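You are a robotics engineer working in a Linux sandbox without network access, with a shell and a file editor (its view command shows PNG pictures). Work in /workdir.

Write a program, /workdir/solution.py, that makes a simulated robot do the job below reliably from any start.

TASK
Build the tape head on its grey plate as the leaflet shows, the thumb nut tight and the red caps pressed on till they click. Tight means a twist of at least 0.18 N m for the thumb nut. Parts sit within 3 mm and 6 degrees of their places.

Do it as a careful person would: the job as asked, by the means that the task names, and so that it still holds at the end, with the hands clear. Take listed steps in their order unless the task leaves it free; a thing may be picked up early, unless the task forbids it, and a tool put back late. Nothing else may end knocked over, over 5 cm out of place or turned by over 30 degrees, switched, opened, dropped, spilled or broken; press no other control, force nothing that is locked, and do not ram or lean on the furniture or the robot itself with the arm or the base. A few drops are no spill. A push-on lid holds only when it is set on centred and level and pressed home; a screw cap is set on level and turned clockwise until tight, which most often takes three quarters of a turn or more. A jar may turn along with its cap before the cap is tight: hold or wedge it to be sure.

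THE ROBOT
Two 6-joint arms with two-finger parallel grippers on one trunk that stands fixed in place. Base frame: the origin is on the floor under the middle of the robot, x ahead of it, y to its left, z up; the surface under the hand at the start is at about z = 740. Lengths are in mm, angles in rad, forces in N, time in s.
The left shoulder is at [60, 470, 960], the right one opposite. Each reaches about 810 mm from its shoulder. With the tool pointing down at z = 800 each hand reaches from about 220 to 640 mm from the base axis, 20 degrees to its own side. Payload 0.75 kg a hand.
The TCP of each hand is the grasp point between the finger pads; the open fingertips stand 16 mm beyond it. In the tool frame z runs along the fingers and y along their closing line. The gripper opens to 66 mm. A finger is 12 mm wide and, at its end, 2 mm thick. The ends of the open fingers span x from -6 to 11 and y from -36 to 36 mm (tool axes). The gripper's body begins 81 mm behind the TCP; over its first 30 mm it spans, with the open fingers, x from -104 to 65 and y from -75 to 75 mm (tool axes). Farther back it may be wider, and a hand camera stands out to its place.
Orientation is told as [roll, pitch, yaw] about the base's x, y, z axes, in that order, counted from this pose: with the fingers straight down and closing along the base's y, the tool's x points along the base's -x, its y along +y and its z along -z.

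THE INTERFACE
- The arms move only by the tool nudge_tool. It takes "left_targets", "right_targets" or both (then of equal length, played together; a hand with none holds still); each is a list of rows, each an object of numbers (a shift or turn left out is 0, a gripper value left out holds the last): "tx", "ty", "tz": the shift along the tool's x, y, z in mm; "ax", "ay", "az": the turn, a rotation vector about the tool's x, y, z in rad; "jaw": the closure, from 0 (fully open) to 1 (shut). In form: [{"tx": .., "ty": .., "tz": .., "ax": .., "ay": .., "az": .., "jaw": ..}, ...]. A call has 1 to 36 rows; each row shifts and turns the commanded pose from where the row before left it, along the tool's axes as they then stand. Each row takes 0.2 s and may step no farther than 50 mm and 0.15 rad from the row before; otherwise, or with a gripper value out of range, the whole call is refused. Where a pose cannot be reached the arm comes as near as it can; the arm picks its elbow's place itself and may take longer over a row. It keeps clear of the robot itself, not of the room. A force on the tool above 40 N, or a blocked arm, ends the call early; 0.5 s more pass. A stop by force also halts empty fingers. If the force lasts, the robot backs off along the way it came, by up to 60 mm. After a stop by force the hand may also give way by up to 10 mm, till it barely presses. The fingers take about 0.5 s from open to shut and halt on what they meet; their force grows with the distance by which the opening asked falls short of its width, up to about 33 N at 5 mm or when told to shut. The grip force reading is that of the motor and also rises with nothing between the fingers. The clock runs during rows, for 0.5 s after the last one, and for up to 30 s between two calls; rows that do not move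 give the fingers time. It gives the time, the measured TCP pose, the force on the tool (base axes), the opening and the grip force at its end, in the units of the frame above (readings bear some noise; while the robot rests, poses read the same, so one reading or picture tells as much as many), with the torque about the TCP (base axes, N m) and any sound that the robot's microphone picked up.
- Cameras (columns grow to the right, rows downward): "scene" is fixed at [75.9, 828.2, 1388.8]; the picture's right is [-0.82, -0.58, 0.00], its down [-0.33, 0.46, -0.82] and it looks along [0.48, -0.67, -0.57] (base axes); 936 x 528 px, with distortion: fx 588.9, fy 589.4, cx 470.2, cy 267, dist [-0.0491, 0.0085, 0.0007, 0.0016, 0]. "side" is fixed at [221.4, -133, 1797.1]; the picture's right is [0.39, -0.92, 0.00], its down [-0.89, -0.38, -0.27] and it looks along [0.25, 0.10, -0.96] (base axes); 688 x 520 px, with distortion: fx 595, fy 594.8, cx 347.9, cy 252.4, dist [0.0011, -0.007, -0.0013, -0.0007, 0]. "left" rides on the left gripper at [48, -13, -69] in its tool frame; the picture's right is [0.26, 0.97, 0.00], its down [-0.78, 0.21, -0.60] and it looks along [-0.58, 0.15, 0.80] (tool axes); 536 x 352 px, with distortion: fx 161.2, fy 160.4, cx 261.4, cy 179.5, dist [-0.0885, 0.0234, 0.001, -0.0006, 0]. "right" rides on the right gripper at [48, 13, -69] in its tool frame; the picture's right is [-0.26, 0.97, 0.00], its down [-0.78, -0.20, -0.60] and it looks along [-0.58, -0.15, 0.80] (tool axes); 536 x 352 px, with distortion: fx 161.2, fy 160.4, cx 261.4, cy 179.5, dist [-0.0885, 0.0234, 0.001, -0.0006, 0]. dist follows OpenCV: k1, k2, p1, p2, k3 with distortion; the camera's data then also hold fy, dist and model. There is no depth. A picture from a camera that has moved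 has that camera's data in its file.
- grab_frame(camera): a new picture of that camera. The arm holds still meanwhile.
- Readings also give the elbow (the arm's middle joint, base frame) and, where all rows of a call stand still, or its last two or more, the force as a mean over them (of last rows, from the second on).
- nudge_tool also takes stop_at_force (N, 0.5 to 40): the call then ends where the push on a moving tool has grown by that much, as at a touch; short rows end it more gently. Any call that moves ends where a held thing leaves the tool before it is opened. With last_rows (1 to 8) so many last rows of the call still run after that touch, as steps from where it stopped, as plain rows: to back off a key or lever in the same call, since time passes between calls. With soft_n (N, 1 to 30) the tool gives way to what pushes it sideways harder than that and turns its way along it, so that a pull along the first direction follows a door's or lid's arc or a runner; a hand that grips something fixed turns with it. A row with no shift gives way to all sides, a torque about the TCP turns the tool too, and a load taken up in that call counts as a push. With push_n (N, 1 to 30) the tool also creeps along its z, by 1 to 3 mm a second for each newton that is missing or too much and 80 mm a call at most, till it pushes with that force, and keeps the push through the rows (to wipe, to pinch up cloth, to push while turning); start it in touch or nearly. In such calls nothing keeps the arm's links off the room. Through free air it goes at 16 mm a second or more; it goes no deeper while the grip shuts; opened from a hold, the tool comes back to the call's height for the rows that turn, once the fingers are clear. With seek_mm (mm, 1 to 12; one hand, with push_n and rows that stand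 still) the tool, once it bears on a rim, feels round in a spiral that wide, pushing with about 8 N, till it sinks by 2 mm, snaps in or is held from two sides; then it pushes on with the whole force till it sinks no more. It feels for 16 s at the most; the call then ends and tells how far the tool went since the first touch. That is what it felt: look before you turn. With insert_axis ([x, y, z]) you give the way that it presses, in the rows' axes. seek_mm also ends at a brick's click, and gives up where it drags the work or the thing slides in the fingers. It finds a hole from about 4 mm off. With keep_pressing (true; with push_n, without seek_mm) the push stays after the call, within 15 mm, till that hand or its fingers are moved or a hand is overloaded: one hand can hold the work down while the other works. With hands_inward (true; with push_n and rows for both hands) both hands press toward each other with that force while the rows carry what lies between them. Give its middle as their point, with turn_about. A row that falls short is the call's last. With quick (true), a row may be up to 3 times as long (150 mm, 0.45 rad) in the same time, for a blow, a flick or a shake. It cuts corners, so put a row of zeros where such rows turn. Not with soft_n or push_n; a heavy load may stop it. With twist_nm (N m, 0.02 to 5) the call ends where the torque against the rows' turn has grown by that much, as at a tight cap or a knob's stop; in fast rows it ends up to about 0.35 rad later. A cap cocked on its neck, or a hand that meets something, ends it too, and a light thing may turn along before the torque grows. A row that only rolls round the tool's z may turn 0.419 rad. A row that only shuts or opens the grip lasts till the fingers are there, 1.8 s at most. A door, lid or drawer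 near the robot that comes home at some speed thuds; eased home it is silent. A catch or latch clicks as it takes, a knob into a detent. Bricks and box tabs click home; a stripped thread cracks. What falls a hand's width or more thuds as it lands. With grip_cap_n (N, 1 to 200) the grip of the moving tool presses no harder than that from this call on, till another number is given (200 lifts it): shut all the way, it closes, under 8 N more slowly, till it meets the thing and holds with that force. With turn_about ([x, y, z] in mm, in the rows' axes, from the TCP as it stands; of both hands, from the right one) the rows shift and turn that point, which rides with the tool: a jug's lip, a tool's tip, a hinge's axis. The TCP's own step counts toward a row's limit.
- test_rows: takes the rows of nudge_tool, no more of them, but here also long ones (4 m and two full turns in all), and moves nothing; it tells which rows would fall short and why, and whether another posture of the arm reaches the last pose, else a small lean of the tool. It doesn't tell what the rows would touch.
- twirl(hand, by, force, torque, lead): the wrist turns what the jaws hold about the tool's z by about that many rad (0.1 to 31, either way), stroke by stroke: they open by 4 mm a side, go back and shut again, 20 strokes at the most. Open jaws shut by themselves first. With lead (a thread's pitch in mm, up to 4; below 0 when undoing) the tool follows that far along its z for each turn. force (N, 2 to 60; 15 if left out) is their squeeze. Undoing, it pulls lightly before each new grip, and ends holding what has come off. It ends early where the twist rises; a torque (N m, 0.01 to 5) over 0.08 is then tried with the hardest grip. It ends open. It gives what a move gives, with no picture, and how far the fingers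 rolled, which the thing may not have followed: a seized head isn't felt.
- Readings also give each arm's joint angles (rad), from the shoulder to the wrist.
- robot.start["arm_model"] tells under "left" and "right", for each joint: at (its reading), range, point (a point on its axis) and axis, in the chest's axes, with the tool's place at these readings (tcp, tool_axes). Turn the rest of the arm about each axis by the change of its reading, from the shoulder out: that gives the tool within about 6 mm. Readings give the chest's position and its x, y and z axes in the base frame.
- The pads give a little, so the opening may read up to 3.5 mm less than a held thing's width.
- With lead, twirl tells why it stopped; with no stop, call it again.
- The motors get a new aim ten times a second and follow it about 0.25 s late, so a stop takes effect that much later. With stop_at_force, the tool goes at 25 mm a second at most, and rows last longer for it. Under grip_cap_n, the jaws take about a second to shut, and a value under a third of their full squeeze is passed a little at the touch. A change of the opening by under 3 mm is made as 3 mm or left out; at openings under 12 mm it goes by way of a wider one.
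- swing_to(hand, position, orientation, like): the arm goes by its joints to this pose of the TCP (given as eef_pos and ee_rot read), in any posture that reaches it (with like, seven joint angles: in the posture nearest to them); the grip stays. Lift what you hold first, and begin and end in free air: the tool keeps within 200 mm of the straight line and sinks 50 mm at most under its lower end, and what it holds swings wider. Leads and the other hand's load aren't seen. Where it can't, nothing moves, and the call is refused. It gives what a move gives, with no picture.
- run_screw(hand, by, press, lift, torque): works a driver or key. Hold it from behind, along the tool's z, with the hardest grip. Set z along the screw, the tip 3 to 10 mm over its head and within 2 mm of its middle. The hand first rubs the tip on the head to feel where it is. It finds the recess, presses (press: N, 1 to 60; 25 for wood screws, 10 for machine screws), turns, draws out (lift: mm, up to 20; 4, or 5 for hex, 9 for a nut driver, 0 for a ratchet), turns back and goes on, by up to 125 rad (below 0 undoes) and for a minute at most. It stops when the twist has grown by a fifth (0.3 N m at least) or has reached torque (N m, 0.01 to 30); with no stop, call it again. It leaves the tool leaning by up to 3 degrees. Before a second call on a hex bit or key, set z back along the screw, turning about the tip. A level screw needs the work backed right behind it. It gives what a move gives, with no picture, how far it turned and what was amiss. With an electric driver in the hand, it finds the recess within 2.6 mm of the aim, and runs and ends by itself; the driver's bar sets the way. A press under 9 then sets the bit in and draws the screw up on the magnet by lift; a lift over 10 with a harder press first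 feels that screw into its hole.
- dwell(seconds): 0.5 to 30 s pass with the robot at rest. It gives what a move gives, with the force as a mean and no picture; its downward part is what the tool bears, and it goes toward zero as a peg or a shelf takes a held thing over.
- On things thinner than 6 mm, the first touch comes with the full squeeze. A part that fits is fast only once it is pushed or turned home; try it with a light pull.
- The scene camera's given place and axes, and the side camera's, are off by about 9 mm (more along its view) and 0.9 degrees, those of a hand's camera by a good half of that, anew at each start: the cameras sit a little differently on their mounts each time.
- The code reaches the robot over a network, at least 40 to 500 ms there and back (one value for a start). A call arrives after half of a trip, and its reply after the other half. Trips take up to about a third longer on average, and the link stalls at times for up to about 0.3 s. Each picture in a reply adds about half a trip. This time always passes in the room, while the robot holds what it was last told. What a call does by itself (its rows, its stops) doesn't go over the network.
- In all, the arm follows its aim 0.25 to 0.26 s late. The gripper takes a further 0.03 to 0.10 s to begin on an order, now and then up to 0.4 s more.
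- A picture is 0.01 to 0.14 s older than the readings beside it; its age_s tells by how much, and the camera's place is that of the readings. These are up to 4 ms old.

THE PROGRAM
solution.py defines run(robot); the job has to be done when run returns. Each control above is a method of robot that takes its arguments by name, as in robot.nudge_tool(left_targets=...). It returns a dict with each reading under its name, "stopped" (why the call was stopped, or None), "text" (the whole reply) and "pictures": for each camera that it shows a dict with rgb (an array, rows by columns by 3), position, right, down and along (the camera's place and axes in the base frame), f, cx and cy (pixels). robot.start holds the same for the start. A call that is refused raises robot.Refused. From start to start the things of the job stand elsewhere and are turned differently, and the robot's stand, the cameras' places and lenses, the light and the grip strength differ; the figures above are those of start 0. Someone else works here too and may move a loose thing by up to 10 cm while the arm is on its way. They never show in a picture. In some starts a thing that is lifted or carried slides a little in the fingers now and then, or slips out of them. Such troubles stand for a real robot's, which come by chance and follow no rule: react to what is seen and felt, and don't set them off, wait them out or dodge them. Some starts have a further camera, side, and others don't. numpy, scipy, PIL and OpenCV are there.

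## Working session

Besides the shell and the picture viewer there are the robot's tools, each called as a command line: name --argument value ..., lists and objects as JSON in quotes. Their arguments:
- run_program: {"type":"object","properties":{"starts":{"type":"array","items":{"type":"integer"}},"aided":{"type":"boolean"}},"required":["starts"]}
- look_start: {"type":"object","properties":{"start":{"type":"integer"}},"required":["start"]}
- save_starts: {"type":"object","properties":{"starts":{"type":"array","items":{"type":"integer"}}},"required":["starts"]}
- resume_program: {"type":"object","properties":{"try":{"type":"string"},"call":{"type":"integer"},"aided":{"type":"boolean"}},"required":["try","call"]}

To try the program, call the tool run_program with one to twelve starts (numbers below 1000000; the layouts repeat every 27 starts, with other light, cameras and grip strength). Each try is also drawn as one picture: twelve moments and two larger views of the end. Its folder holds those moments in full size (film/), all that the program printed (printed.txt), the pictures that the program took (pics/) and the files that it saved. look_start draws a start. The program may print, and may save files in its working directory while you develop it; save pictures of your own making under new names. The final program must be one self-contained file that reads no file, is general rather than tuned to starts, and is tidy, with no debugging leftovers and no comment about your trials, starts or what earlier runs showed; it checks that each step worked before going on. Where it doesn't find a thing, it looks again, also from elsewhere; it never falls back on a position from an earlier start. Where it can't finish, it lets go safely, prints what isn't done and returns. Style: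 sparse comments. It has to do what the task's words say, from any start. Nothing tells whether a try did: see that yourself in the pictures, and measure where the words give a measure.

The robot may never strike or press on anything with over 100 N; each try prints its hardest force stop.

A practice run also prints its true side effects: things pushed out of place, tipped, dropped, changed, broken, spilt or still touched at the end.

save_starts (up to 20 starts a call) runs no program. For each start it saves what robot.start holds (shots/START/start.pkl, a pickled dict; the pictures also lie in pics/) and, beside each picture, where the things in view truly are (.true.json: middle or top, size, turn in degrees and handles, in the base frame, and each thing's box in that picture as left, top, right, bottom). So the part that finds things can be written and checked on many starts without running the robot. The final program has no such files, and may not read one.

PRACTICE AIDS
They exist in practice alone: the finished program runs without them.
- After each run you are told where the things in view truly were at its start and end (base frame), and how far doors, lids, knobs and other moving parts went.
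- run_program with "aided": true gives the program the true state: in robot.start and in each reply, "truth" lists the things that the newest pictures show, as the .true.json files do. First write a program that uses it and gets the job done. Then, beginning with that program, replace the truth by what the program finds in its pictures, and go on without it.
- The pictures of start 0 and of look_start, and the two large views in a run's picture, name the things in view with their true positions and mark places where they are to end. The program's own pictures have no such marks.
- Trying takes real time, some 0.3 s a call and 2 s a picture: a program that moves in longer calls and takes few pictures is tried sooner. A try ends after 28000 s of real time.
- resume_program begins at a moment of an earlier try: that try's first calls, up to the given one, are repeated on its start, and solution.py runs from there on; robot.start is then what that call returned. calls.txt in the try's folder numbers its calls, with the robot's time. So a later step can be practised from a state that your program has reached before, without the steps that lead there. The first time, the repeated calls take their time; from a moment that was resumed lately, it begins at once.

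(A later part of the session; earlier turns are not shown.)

View /tmp/m.png

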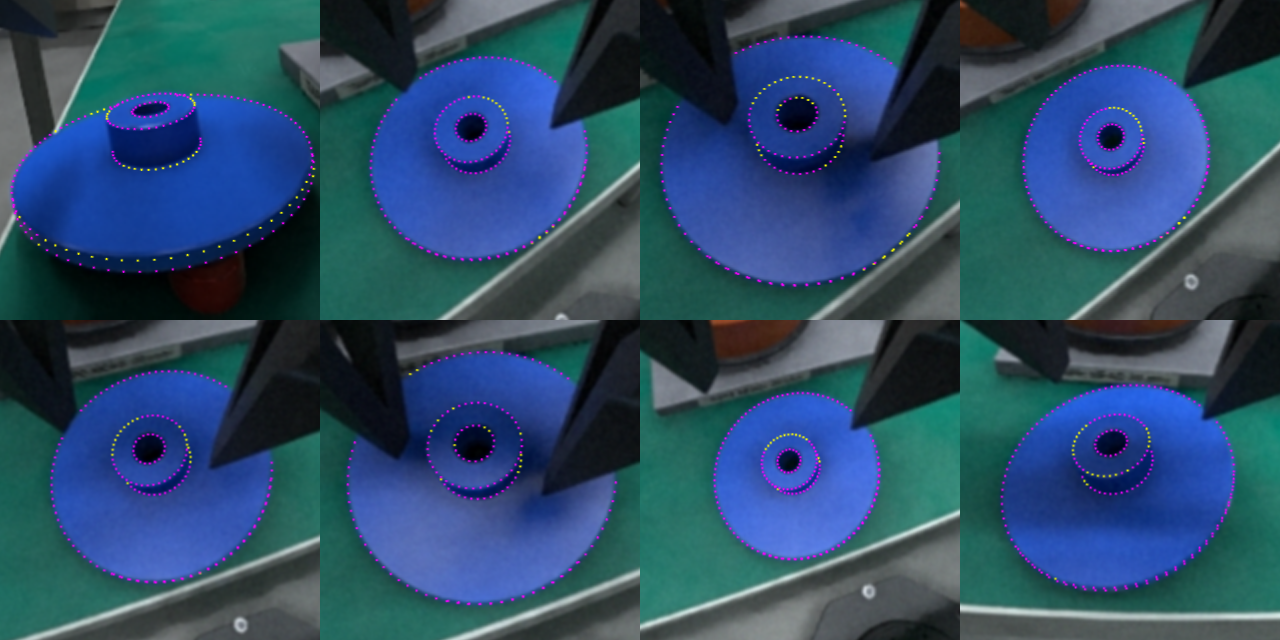

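```bash
cd /workdir && python3 - <<'E'
import re,glob,numpy as np,collections
D=collections.defaultdict(list)
for d in glob.glob('runs/020_*')+glob.glob('runs/022_*'):
    if d.endswith(('124','128')): continue
    for l in open(d+'/debug.txt'):
        if l.startswith('PLAN'): k=' '.join(l.split()[1:3])
        m=re.findall(r'\((\d+), np.float64\(([\d.]+)\)\)',l)
        if l.startswith('   load') and len(m)==2: D[k].append(max(float(m[0][1]),float(m[1][1])))
        elif l.startswith('   load'): print(d,k,l)
for k,v in D.items(): print(k,len(v),np.sort(v)[:6],np.median(v))
E
```

```text
brake ring 66 [0.82 0.83 0.83 0.84 0.84 0.84] 0.94
reel hub 66 [0.75 0.77 0.77 0.78 0.79 0.81] 0.955
tape roll 68 [0.58 0.63 0.66 0.67 0.68 0.7 ] 0.84
clamp disc 88 [0.82 0.82 0.82 0.83 0.83 0.83] 0.94
spacer sleeve 88 [0.54 0.54 0.57 0.64 0.66 0.66] 0.885
thumb nut 116 [0.77 0.77 0.81 0.81 0.81 0.81] 0.92
pinch roller 66 [0.36 0.56 0.58 0.65 0.66 0.68] 0.79
guide roller 140 [0.3  0.36 0.46 0.47 0.53 0.55] 0.72
red cap 221 [0.38 0.48 0.48 0.54 0.55 0.57] 0.84
felt wiper 69 [0.59 0.6  0.62 0.63 0.65 0.65] 0.79
```

```bash
cd /workdir && ls -la src dev && wc -l src/*
```

```text
dev:
total 135100
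drwxr-xr-x  2 agent agent      4096 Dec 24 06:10 .
drwxr-xr-x 10 agent agent      4096 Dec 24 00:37 ..
-rw-r--r--  1 agent agent       477 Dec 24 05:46 agree.py
-rw-r--r--  1 agent agent      1235 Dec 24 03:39 aims.py
-rw-r--r--  1 agent agent 137987061 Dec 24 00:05 ba.pkl
-rw-r--r--  1 agent agent      7058 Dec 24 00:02 ba.py
-rwxr-xr-x  1 agent agent       194 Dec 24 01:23 build.sh
-rw-r--r--  1 agent agent      3402 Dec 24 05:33 cal.py
-rw-r--r--  1 agent agent      2135 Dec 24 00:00 common.py
-rw-r--r--  1 agent agent      1450 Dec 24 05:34 crop.py
-rw-r--r--  1 agent agent      4200 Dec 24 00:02 eng.py
-rw-r--r--  1 agent agent       727 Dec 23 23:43 expA.py
-rw-r--r--  1 agent agent      1535 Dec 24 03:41 expB.py
-rw-r--r--  1 agent agent      1086 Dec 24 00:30 expC.py
-rw-r--r--  1 agent agent      4231 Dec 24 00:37 expD.py
-rw-r--r--  1 agent agent      1151 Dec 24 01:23 expE.py
-rw-r--r--  1 agent agent       359 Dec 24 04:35 expF.py
-rw-r--r--  1 agent agent      1614 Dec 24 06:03 expG.py
-rw-r--r--  1 agent agent      1255 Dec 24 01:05 expN.py
-rw-r--r--  1 agent agent       858 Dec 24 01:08 expN2.py
-rw-r--r--  1 agent agent       540 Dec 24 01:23 expN3.py
-rw-r--r--  1 agent agent       450 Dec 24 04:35 expR.py
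-rw-r--r--  1 agent agent       145 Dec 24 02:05 expS.py
-rw-r--r--  1 agent agent      1595 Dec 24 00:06 fing.py
-rw-r--r--  1 agent agent      4152 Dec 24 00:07 fing2.py
-rw-r--r--  1 agent agent      4997 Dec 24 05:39 harness.py
-rw-r--r--  1 agent agent       932 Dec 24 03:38 ins.py
-rw-r--r--  1 agent agent      2020 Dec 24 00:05 kin.py
-rw-r--r--  1 agent agent      2117 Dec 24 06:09 lib.py
-rw-r--r--  1 agent agent       182 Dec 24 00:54 logs.py
-rw-r--r--  1 agent agent       193 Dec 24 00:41 mo.py
-rw-r--r--  1 agent agent       731 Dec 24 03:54 nut.py
-rw-r--r--  1 agent agent       996 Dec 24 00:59 rep9.py
-rw-r--r--  1 agent agent       447 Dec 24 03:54 res.sh
-rw-r--r--  1 agent agent      2623 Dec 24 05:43 survey.py
-rw-r--r--  1 agent agent      2741 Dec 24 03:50 sweep.py
-rw-r--r--  1 agent agent       584 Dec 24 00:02 t1.py
-rw-r--r--  1 agent agent      1252 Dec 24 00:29 t10.py
-rw-r--r--  1 agent agent       413 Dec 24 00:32 t11.py
-rw-r--r--  1 agent agent      1191 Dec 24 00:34 t12.py
-rw-r--r--  1 agent agent       919 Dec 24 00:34 t13.py
-rw-r--r--  1 agent agent      1364 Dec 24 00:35 t14.py
-rw-r--r--  1 agent agent       787 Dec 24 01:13 t15.py
-rw-r--r--  1 agent agent       563 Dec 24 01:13 t16.py
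-rw-r--r--  1 agent agent       933 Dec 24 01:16 t17.py
-rw-r--r--  1 agent agent       987 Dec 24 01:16 t18.py
-rw-r--r--  1 agent agent      1571 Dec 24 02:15 t19.py
-rw-r--r--  1 agent agent       598 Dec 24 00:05 t2.py
-rw-r--r--  1 agent agent       380 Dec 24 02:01 t20.py
-rw-r--r--  1 agent agent       397 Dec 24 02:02 t21.py
-rw-r--r--  1 agent agent       162 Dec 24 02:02 t22.py
-rw-r--r--  1 agent agent       575 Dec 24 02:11 t23.py
-rw-r--r--  1 agent agent      1016 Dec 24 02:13 t24.py
-rw-r--r--  1 agent agent       864 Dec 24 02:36 t25.py
-rw-r--r--  1 agent agent       524 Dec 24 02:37 t26.py
-rw-r--r--  1 agent agent      1638 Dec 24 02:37 t27.py
-rw-r--r--  1 agent agent       795 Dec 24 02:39 t28.py
-rw-r--r--  1 agent agent       819 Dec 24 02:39 t29.py
-rw-r--r--  1 agent agent      1862 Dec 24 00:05 t3.py
-rw-r--r--  1 agent agent       751 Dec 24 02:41 t30.py
-rw-r--r--  1 agent agent       546 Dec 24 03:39 t31.py
-rw-r--r--  1 agent agent      2751 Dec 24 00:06 t4.py
-rw-r--r--  1 agent agent       824 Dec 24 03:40 t40.py
-rw-r--r--  1 agent agent       474 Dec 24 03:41 t41.py
-rw-r--r--  1 agent agent       572 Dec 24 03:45 t42.py
-rw-r--r--  1 agent agent      1281 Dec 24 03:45 t43.py
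-rw-r--r--  1 agent agent       439 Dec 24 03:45 t44.py
-rw-r--r--  1 agent agent       779 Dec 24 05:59 t45.py
-rw-r--r--  1 agent agent      1258 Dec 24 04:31 t46.py
-rw-r--r--  1 agent agent      2142 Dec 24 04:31 t47.py
-rw-r--r--  1 agent agent       950 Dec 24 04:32 t48.py
-rw-r--r--  1 agent agent      1059 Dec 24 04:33 t49.py
-rw-r--r--  1 agent agent      1827 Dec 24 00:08 t5.py
-rw-r--r--  1 agent agent       489 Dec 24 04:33 t50.py
-rw-r--r--  1 agent agent       721 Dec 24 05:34 t51.py
-rw-r--r--  1 agent agent      1122 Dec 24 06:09 t52.py
-rw-r--r--  1 agent agent      1259 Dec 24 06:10 t53.py
-rw-r--r--  1 agent agent       840 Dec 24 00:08 t6.py
-rw-r--r--  1 agent agent       300 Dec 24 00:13 t7.py
-rw-r--r--  1 agent agent       900 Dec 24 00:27 t8.py
-rw-r--r--  1 agent agent      1193 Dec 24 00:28 t9.py
-rw-r--r--  1 agent agent      1359 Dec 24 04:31 tilt.py

src:
total 100
drwxr-xr-x  2 agent agent  4096 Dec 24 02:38 .
drwxr-xr-x 10 agent agent  4096 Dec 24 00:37 ..
-rw-r--r--  1 agent agent  6559 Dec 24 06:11 a_geom.py
-rw-r--r--  1 agent agent  5736 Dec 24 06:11 b_things.py
-rw-r--r--  1 agent agent  8132 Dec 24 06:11 c_view.py
-rw-r--r--  1 agent agent  6153 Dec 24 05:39 d_world.py
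-rw-r--r--  1 agent agent 11661 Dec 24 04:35 e_arm.py
-rw-r--r--  1 agent agent  3873 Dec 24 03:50 f_room.py
-rw-r--r--  1 agent agent  3049 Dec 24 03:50 g_plan.py
-rw-r--r--  1 agent agent  8844 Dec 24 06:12 h_find.py
-rw-r--r--  1 agent agent 23394 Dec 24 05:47 j_job.py
-rw-r--r--  1 agent agent   279 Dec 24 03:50 z_run.py
  169 src/a_geom.py
   96 src/b_things.py
  136 src/c_view.py
  125 src/d_world.py
  240 src/e_arm.py
   70 src/f_room.py
   58 src/g_plan.py
  155 src/h_find.py
  480 src/j_job.py
   12 src/z_run.py
 1541 total
```

```bash
cd /workdir && cat src/j_job.py
```

```text
# ---------------------------------------------------------------- getting about and looking

class Retry(Exception):
    """A step went wrong in a way that a new attempt may mend."""


class Lost(Exception):
    """The job cannot go on."""


# From the plate's middle: the arm's side, the tool's place, its heading and its lean.
LOOKOUTS = ((1, (-100, 140, 180), 0, 0), (1, (-90, 290, 170), 0, 0), (1, (50, 345, 130), 0, 0.35),
            (-1, (-80, -160, 200), 0.3, 0), (-1, (-90, -340, 150), 0.2, 0), (-1, (40, -345, 130), 0.2, 0.35),
            (1, (-110, 0, 150), -0.2, 0))


class Station:
    """The two arms and what they know of the bench."""

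    def __init__(self, robot):
        self.robot, self.world, self.sounds = robot, World(), []
        self.arms = [Arm(robot, self.world, name, self.sounds) for name in ('left', 'right')]
        self.mishaps = Retry, Stopped, robot.Refused
        self.active = self.plate = self.leaflet = self.front = self.area = self.grasp = self.finder = self.lost_at = None

    def loose(self, kind=None):
        return [body for body in self.world.bodies if body.kind in PARTS and not body.parent and kind in (None, body.kind)]

    def missing(self):
        return [kind for kind, count in PARTS.items() if sum(body.kind is kind for body in self.world.bodies) < count]

    def clicked(self):
        """A pop after the click means that the fit has come apart again."""
        heard = ' '.join(self.sounds)
        return max(heard.rfind('snap'), heard.rfind('click')) > heard.rfind('pop')

    def home(self, arm):
        return stance((270, 400 * arm.side, 230), 0, 0)

    def use(self, arm):
        """Only one arm is over the work at a time."""
        if self.active not in (None, arm):
            self.travel(self.active, self.home(self.active))
            if arm:
                arm.take(self.active.reply)
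        self.active = arm

    def travel(self, arm, goal):
        load = (arm.held.kind, inv(arm.pose) @ self.world.pose(arm.held)) if arm.held else None
        route = Room(self.world, arm, arm.opening, load).route(arm.q, arm.joints_for(arm.reachable(goal)))
        if route is None:
            raise Retry('there is no clear way')
        arm.follow(route)

    def forget(self, part):
        self.lost_at = self.world.pose(part)[:2, 3]
        print('FORGET', part.kind.name, self.lost_at)  #D
        self.world.remove(part)

    def look(self, arm, survey=False):
        """Brings the world up to date with a new picture, and returns how each body matches it."""
        world, view = self.world, arm.view()
        if arm.held:
            self.watch_load(arm, view)
        tracks = world.learn(view, arm, world.bodies)
        for part, track in tracks.items():
            part.belief = min(part.belief + track.verdict(), 2)
            if part in self.loose() and (part.belief < 0 or track.vacant > 0.7 and track.size > 10):
                self.forget(part)
        self.finder = Finder(world, arm, view)
        if survey:
            self.finder.align(self.leaflet)
        self.finder.parts(PARTS if survey else self.missing(), self.area)
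        return tracks

    def watch_load(self, arm, view):
        """A part has slid in the fingers if its edges fit much better when it is free to."""
        world, part, slack = self.world, arm.held, self.grasp.slack(4, 0.1, 4, 3, 100)
        cover = world.cover.copy()
        cover[part.slots, part.slots] += slack ** 2
        fits = [world.fit(view, arm, [part], option)[2].get(part) for option in (None, cover)]
        print('   load', [track and (int(track.good.sum()), round(track.match, 2)) for track in fits])  #D
        if all(fits) and fits[1].good.sum() > 1.25 * fits[0].good.sum() + 4:
            print('SLID')  #D
            world.loosen(part.slots, slack)

    def find_plate(self):
        """Finds the bench's front edge, the plate, and the leaflet that stands against the wall."""
        world, (left, right) = self.world, self.arms
        for arm in self.arms:
            world.learn(View(self.robot.start['pictures'][arm.name]), arm, [arm.jaws])
        right.swing(right.joints_for(self.home(right)))
        left.swing(left.joints_for(stance((280, 130, 220), 0, 0)))
        self.active = left
        for ahead, y in itertools.product((110, 70), (130, 0, 260)):
            self.front = self.front or Finder(world, left, left.view()).front_edge()
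            self.travel(left, stance((self.front + ahead if self.front else 280, y, 220), 0, 0))
            finder = Finder(world, left, left.view())
            world.learn(finder.view, left, world.bodies)
            self.plate = self.plate or self.front and finder.plate(self.front)
            self.leaflet = self.plate and finder.leaflet(self.plate)
            if self.leaflet:
                x, y = (world.pose(self.leaflet) @ shift(155))[:2, 3]
                world.add(WALL, shift(x, y), (12, 1, 0.5, 0.05, 0.05, 15))
                self.front = finder.front_edge() or self.front
                y = world.pose(self.plate)[Y, 3]
                self.area = grid((self.front, x), (y - 490, y + 490), 3).reshape(-1, 3)
                return finder.parts(PARTS, self.area)
        raise Lost('the plate and its leaflet were not found')

    def search(self, wanted, least=0):
        """Goes round the lookouts, and then round them a little aside, till nothing is wanted."""
        middle, lookouts = self.world.pose(self.plate)[:3, 3], LOOKOUTS
        if not least and self.lost_at is not None:
            lookouts = sorted(LOOKOUTS, key=lambda lookout: norm((middle + lookout[1])[:2] + (50, 0) - self.lost_at))
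        rounds = itertools.product(((0, 0, 0), (45, 60, -20), (-30, -70, -30)), lookouts)
        for count, (aside, (side, place, heading, lean)) in enumerate(rounds):
            if count >= least and not wanted():
                return
            arm = self.arms[side < 0]
            self.use(arm)
            if arm.opening < 60:
                arm.grip(66)
            try:
                self.travel(arm, stance(middle + place + np.multiply(aside, (1, side, 1)), heading, lean))
            except Retry:
                continue
            self.look(arm, survey=True)


# ---------------------------------------------------------------- the job

class Job(Station):
    def __init__(self, robot):
        super().__init__(robot)
        self.sites, self.tried = leaflet_steps(), []

    def place_of(self, site, height=None):
        pose = self.world.pose(self.plate) @ shift(*site.at, site.seat if height is None else height)
        return pose @ turn(Z, np.pi / 2) if site.kind is WIPER else pose

    def tool_for(self, arm, place, heading):
        """The tool's pose that stands the held part upright at place."""
        return shift(*place[:3, 3]) @ turn(Z, heading) @ inv(self.world.pose(arm.held)) @ arm.pose

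    def look(self, arm, survey=False):
        """A part that went missing may also have come to rest on the pin that it was meant for."""
        tracks, site = super().look(arm, survey), next((site for site in self.sites if not site.done), None)
        if site and not site.part and site.kind in self.missing():
            part = self.finder.on_pin(site.kind, self.place_of(site), np.arange(0, site.entry - site.seat + 2, 2))
            print('ONPIN', part and self.world.pose(part)[:3, 3])  #D
            if part and self.world.pose(part)[Z, 3] < max(site.seat + 2.5, site.stop + 2.5 if site.kind in (NUT, CAP) else 0):
                self.world.put(part, self.world.pose(part), (0.3, 0.3, 1, 3, 3, 0.05), self.plate)
                site.part = part
        return tracks

    # ---- planning

    def rate(self, options, place, rises, ignore):
        rooms = {}
        for grasp in options:
            key = grasp.arm, grasp.opening
            rooms[key] = rooms.get(key) or Room(self.world, *key, ignore=ignore)
            cost, heading = grasp.best_heading(rooms[key], place, rises)
            if heading is not None:
                yield grasp, (cost + 0.3 * self.tried.count((grasp.arm, grasp.lean)), heading)

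    def free_spots(self, part, arms, count):
        """Places on the bench with room for a part, as near to the arms as may be."""
        plate, radius = self.world.pose(self.plate)[:2, 3], part.kind.radius
        cloud = Room(self.world, self.arms[0], 66, ignore=[part]).cloud
        cloud, edge = cloud[cloud[:, Z] < 60, :2], self.front + min(radius + 14, 32)
        spots = grid((edge, plate[X] + 60), (-240, 400), 10).reshape(-1, 3)[:, :2]
        room = np.array([norm(cloud - spot).min() for spot in spots]) - radius
        reach = np.max([norm(spots - arm.shoulder[:2, 3]) - 30 * (arm.side < 0) for arm in arms], 0)
        cost = np.maximum(reach, 520) + 2 * np.maximum(0, 35 - room) + 2 * np.maximum(0, self.front + radius + 35 - spots[:, X])
        chosen = []
        for k in np.argsort(cost + 0.2 * norm(spots - self.world.pose(part)[:2, 3])):
            if room[k] > 6 and reach[k] < 760 and len(chosen) < count and all(norm(spots[k] - other) > 30 for other in chosen):
                chosen.append(spots[k])
        turns = np.arange(4 if part.kind is WIPER else 1) * np.pi / 4
        return [shift(*spot) @ turn(Z, facing) for spot in chosen for facing in turns]

    def plan(self, part, site):
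        """Cost, grasp and heading to pick a part up, and where to bring it: to its site or to a spot on the way."""
        kind, here = part.kind, self.world.pose(part)
        lift = site.entry - site.seat
        options = grasps(self.arms, kind)
        picks = dict(self.rate(options, here, (0, 45), [part]))
        fitting = [grasp for grasp in options if grasp.may_fit]
        ends = dict(self.rate(fitting, self.place_of(site), (10 * (kind is ROLL), lift / 2 + 5, lift + 20),
                              [part] + [s.part for s in self.sites if kind is ROLL]))
        plans = [(picks[grasp][0] + ends[grasp][0], grasp, picks[grasp][1], None, ends[grasp][1])
                 for grasp in picks if grasp in ends]
        if min([plan[0] for plan in plans], default=np.inf) > 3:
            for place in self.free_spots(part, {grasp.arm for grasp in (*picks, *ends)} or self.arms, 8):
                there = dict(self.rate({*picks, *ends}, place, (0, 45), [part]))
                onward = min([there[grasp][0] + ends[grasp][0] for grasp in ends if grasp in there], default=np.inf)
                plans += [(picks[grasp][0] + there[grasp][0] + onward + 1.5, grasp, picks[grasp][1], place, there[grasp][1])
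                          for grasp in picks if grasp in there and np.isfinite(onward)]
        return min(plans, key=lambda plan: plan[0], default=(np.inf,))

    # ---- handling

    def pick(self, part, grasp, heading):
        arm, world = grasp.arm, self.world
        self.tried.append((arm, grasp.lean))
        self.use(arm)

        def goal(rise):
            place = world.pose(part)
            facing = heading
            if part.kind is WIPER:
                facing += wrap(np.arctan2(place[1, 0], place[0, 0]) - heading, np.pi / 2)
            return shift(z=rise) @ grasp.at(place, facing)

        def sight(doubt, least):
            world.loosen(part.slots, (doubt, doubt, 0, 0, 0, 20 * doubt * (part.kind is WIPER)))
            track = self.look(arm).get(part)
            if part in world.bodies and track and track.match < least:
                self.forget(part)
            if part not in world.bodies:
                raise Retry('it is not where it was')

        self.travel(arm, goal(45))
        arm.grip(grasp.opening)
        sight(3, 0.3)
        for rise in (20, 8):
            arm.slide(goal(rise))
        sight(0.3, 0.3)
        arm.slide(goal(3))
        arm.settle(goal(0), 0.7)
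        arm.grip(0)
        if not -5 < arm.opening - grasp.width < 2.5:
            arm.grip(grasp.opening)
            self.forget(part)
            raise Retry('the fingers did not close on it')
        hold = inv(arm.pose) @ shift(*world.pose(part)[:3, 3]) @ turn(Z, heading_of(arm.pose))
        hold[Y, 3] = inv(grasp.tool)[Y, 3]
        world.put(part, arm.pose @ hold @ turn(Z, -grasp.across * np.pi / 2), grasp.slack(1.5, 0.2, 0.5, 4, 15), arm)
        arm.held, self.grasp = part, grasp
        arm.slide(shift(z=20) @ arm.pose, step=6)
        self.look(arm)

    def holds(self, arm):
        return arm.held is not None and arm.opening > self.grasp.width - 7

    def release(self, arm, pose, sigmas, parent, rise):
        part, arm.held = arm.held, None
        self.world.put(part, pose, sigmas, parent)
        arm.grip(self.grasp.opening)
        arm.slide(shift(z=rise) @ arm.pose, step=8)
        return self.look(arm).get(part)

    def set_down(self, arm, place, heading):
        world, part = self.world, arm.held
        heading -= self.grasp.across * np.pi / 2
        self.travel(arm, shift(z=20) @ self.tool_for(arm, place, heading))
        self.look(arm)
        for rise in (8, 3, 0, -1):
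            arm.slide(shift(z=rise) @ self.tool_for(arm, place, heading), learn=rise > 0)
        self.release(arm, shift(*world.pose(part)[:2, 3]) @ turn(Z, heading),
                     (2, 2, 0.02, 0.05, 0.05, 30 if part.kind is WIPER else 0.05), None, 45)

    def insert(self, arm, site, heading):
        world, kind, part = self.world, site.kind, arm.held
        heading -= self.grasp.across * np.pi / 2

        def over(height, turned=0.0):
            facing = heading - turned
            if kind is WIPER:
                facing += wrap(heading_of(self.place_of(site)) - heading, np.pi)
            return self.tool_for(arm, self.place_of(site, height), facing)

        self.travel(arm, over(site.entry + 20))
        self.look(arm)
        for _ in range(4):
            for rise in (12, 7, 4):
                arm.slide(over(site.entry + rise), step=3)
            self.look(arm)
            arm.settle(over(site.entry + 2))
            print('aligned', world.pose(part)[:3, 3] - self.place_of(site, site.entry + 2)[:3, 3])  #D
            foot = self.lower(arm, site, over)
            world.loosen(self.plate.slots, (0.4, 0.4, 0, 0, 0, 3))
            if foot < site.caught:
                break
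            print('BLOCKED')  #D
        else:
            raise Retry('it does not go on')
        if kind is CAP:
            self.press(arm)
        elif kind is NUT:
            arm.follow([arm.joints_for(arm.reachable(over(foot, turned))) for turned in np.arange(9) / 8], push=4, learn=False)
        elif foot > site.stop + 4:
            print('EARLY', foot)  #D
            arm.follow([arm.q], learn=False)
        site.part = part
        track = self.release(arm, self.place_of(site, foot if kind is NUT else None), (0.2, 0.2, 1.5, 3, 3, 0.05),
                             self.plate, site.entry + 20 - foot)
        print('seated', world.state[part.slots], track and '%.0f %.2f' % (track.size, track.match))  #D
        if track and track.size > 10 and track.match < 0.3 or world.pose(part)[Z, 3] > site.seat + 3 + 7 * (kind is NUT):
            site.part = None
            self.forget(part)
            raise Retry('it is not seen in its place')

    def lower(self, arm, site, over):
        """Feeds the held part down its pin, circling a little where it catches. Tells how low its foot got."""
        def foot():
            return self.world.pose(arm.held)[Z, 3]

        def lags(height):
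            return foot() > max(height, site.stop) + (2.8 if foot() > site.caught else 4.5)

        heights = site.entry - np.array([1, 4, 8, 13, 19, 25, 32, 39, 46, 53, 60, 67, 74])
        for height in [*heights[heights > site.stop + 2], site.stop, site.stop - 1.5]:
            arm.slide(over(height), step=3, learn=False)
            print(height, np.r_[self.world.pose(arm.held)[:3, 3] - self.place_of(site, height)[:3, 3]], arm.force)  #D
            if lags(height):
                level = foot() - 1.5
                arm.follow([arm.joints_for(shift(*1.5 * point) @ over(level)) for point in [*circle(8), np.zeros(3)]], learn=False)
                level = max(height, min(level - 4.5, foot() - 3))
                arm.slide(over(level), step=3, learn=False)
                print('WIGGLE')  #D
                print(height, np.r_[self.world.pose(arm.held)[:3, 3] - self.place_of(site, height)[:3, 3]], arm.force)  #D
                if lags(level):
                    break
        return foot()

    def press(self, arm):
        """Pushes down harder and harder till a click is heard, and ends with a light push."""
        for push in (6, 11, 16, 21, 26):
            if self.clicked() or arm.force[Z] > 28:
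                break
            arm.follow([arm.joints_for(shift(z=-1) @ arm.pose)], push=push, learn=False)
            print('press', push, arm.pose[:3, 3], arm.force)  #D
        arm.follow([arm.q], push=7, learn=False)

    def reach_for(self, site):
        """Brings the handiest arm over a part that is on its pin, and returns that arm."""
        fitting = [grasp for grasp in grasps(self.arms, site.kind) if grasp.may_fit]
        options = dict(self.rate(fitting, self.world.pose(site.part), (5, 25), [site.part]))
        if not options:
            raise Retry('it is out of reach')
        grasp = min(options, key=lambda option: options[option][0])
        self.use(grasp.arm)
        self.travel(grasp.arm, shift(z=25) @ grasp.at(self.world.pose(site.part), options[grasp][1]))
        return grasp.arm

    def press_on(self, site):
        """Presses a cap that has not clicked yet with the tips of the shut fingers."""
        arm = self.reach_for(site)
        self.look(arm)
        arm.grip(0)
        for rise in (8, 4, 2, 0):
            top = carry(self.world.pose(site.part), np.array([0, 0, CAP.height + rise]))
            arm.slide(shift(*top - carry(arm.pose, FINGERTIP)) @ arm.pose, step=3, learn=rise > 2)
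        self.press(arm)
        arm.slide(shift(z=25) @ arm.pose, step=8)
        arm.grip(40)
        if not self.clicked():
            raise Retry('it does not click')

    def screw_down(self, site):
        """Runs the nut down in strokes till it resists, then makes sure of the twist."""
        arm, nut, idle = self.reach_for(site), site.part, [0.07]
        for _ in range(14):
            self.regrip(arm, nut, -2.3)
            try:
                arm.roll(4.6, 0.2, twist_nm=0.18)
                print('stroke', arm.twist(), arm.pose[:3, 3] - self.world.pose(nut)[:3, 3], arm.opening, arm.force)  #D
                if arm.twist() < 0.2:
                    idle.append(arm.twist())
                    continue
            except Stopped:
                self.world.loosen(self.plate.slots, (1, 1, 0, 0, 0, 8))
            self.regrip(arm, nut, min(arm.q[5], 0.8))
            twist = self.tighten(arm, np.clip(np.median(idle), 0.04, 0.1))
            site.fast = twist > NUT_TWIST + 0.03 and self.world.pose(nut)[Z, 3] < site.seat + 2
            if site.fast:
                break
        arm.grip(NUT.width + 16)
        arm.slide(shift(z=30) @ arm.pose, step=8)
        if not site.fast:
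            raise Retry('it does not get tight')

    def regrip(self, arm, nut, twist):
        arm.grip(NUT.width + 16)
        arm.roll(twist - arm.q[5])
        self.world.loosen(nut.slots, (0, 0, 1, 0, 0, 0))
        self.look(arm)
        goal = stance(self.world.pose(nut)[:3, 3] + (0, 0, 15), heading_of(arm.pose), 0)
        arm.slide(goal)
        arm.settle(goal, 0.6)
        print('regrip', arm.pose[:3, 3] - goal[:3, 3], self.world.pose(nut)[Z, 3], as_six(inv(goal) @ arm.pose)[3:], arm.q[2])  #D
        arm.grip(0)

    def tighten(self, arm, friction):
        """Turns in small steps, and returns the highest mean twist of three steps in a row."""
        twists, best, arm.adrift = [], 0, True
        for count in range(14):
            arm.roll(0.06)
            twists.append(arm.twist() - friction)
            best = max(best, sum(twists[-3:]) / 3)
            print('check %.2f %.2f' % (twists[-1], best), arm.opening)  #D
            if arm.opening < NUT.width - 4 or count > 2 and best > NUT_TWIST + 0.09 or count > 5 and best < 0.07:
                break
        return best

    def fetch(self, site):
        """Brings a part to its site, or a stage nearer to it."""
        self.search(lambda: not site.part and not self.loose(site.kind))
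        if site.part:
            return
        if not self.loose(site.kind):
            raise Lost(f'no {site.kind.name} is to be seen')
        plans = [(self.plan(part, site), part) for part in self.loose(site.kind)]
        plans = [pair for pair in plans if np.isfinite(pair[0][0])]
        if not plans:
            raise Retry('there is none within reach')
        (cost, grasp, heading, spot, last_heading), part = min(plans, key=lambda pair: pair[0][0] - 4 * min(pair[1].belief, 1))
        print('PLAN', site.kind.name, '%.1f' % cost, grasp.arm.name, grasp.lean, grasp.across, heading, None if spot is None else spot[:2, 3], last_heading)  #D
        self.pick(part, grasp, heading)
        if spot is None:
            self.insert(grasp.arm, site, last_heading)
        else:
            self.set_down(grasp.arm, spot, last_heading)

    def recover(self):
        """Frees the hand after a mishap. What it still holds is set down on the bench."""
        arm = self.active
        if arm.held and not self.holds(arm):
            self.forget(arm.held)
            arm.held = None
        if arm.shut and not arm.held:
            arm.grip(max(30, arm.opening + 16))
        self.world.loosen(self.plate.slots, (2, 2, 0, 0, 0, 12))
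        if arm.pose[Z, 3] < 130:
            arm.slide(shift(z=min(80, 150 - arm.pose[Z, 3])) @ arm.pose, step=8)
        self.look(arm)
        if arm.held:
            spots = [(*rating, place) for place in self.free_spots(arm.held, [arm], 12)
                     for _, rating in self.rate([self.grasp], place, (0, 45), ())]
            if not spots:
                raise Retry('there is no room to set it down')
            _, heading, place = min(spots, key=lambda spot: spot[0])
            self.set_down(arm, place, heading)

    def fill(self, site):
        trouble, self.tried = None, []
        self.sounds.clear()
        for _ in range(12):
            try:
                if trouble:
                    self.recover()
                trouble = None
                if not site.done:
                    step = self.fetch if not site.part else self.screw_down if site.kind is NUT else self.press_on
                    step(site)
            except self.mishaps as error:
                print('TROUBLE', repr(error))  #D
                trouble = error
            if site.kind is CAP:
                site.fast = self.clicked()
            if site.done and not trouble:
                return
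        raise Lost(f'{site.kind.name}: {trouble}')

    def leave(self):
        """Lets go, takes the hands clear and tells what is not done."""
        for _ in range(3):
            try:
                if self.leaflet:
                    self.recover()
                self.use(None)
                break
            except self.mishaps as trouble:
                print('Could not clear the hand:', trouble)
        undone = [site.kind.name for site in self.sites if not site.done]
        print('Not done: ' + ', '.join(undone) if undone else 'The tape head is built.')
```

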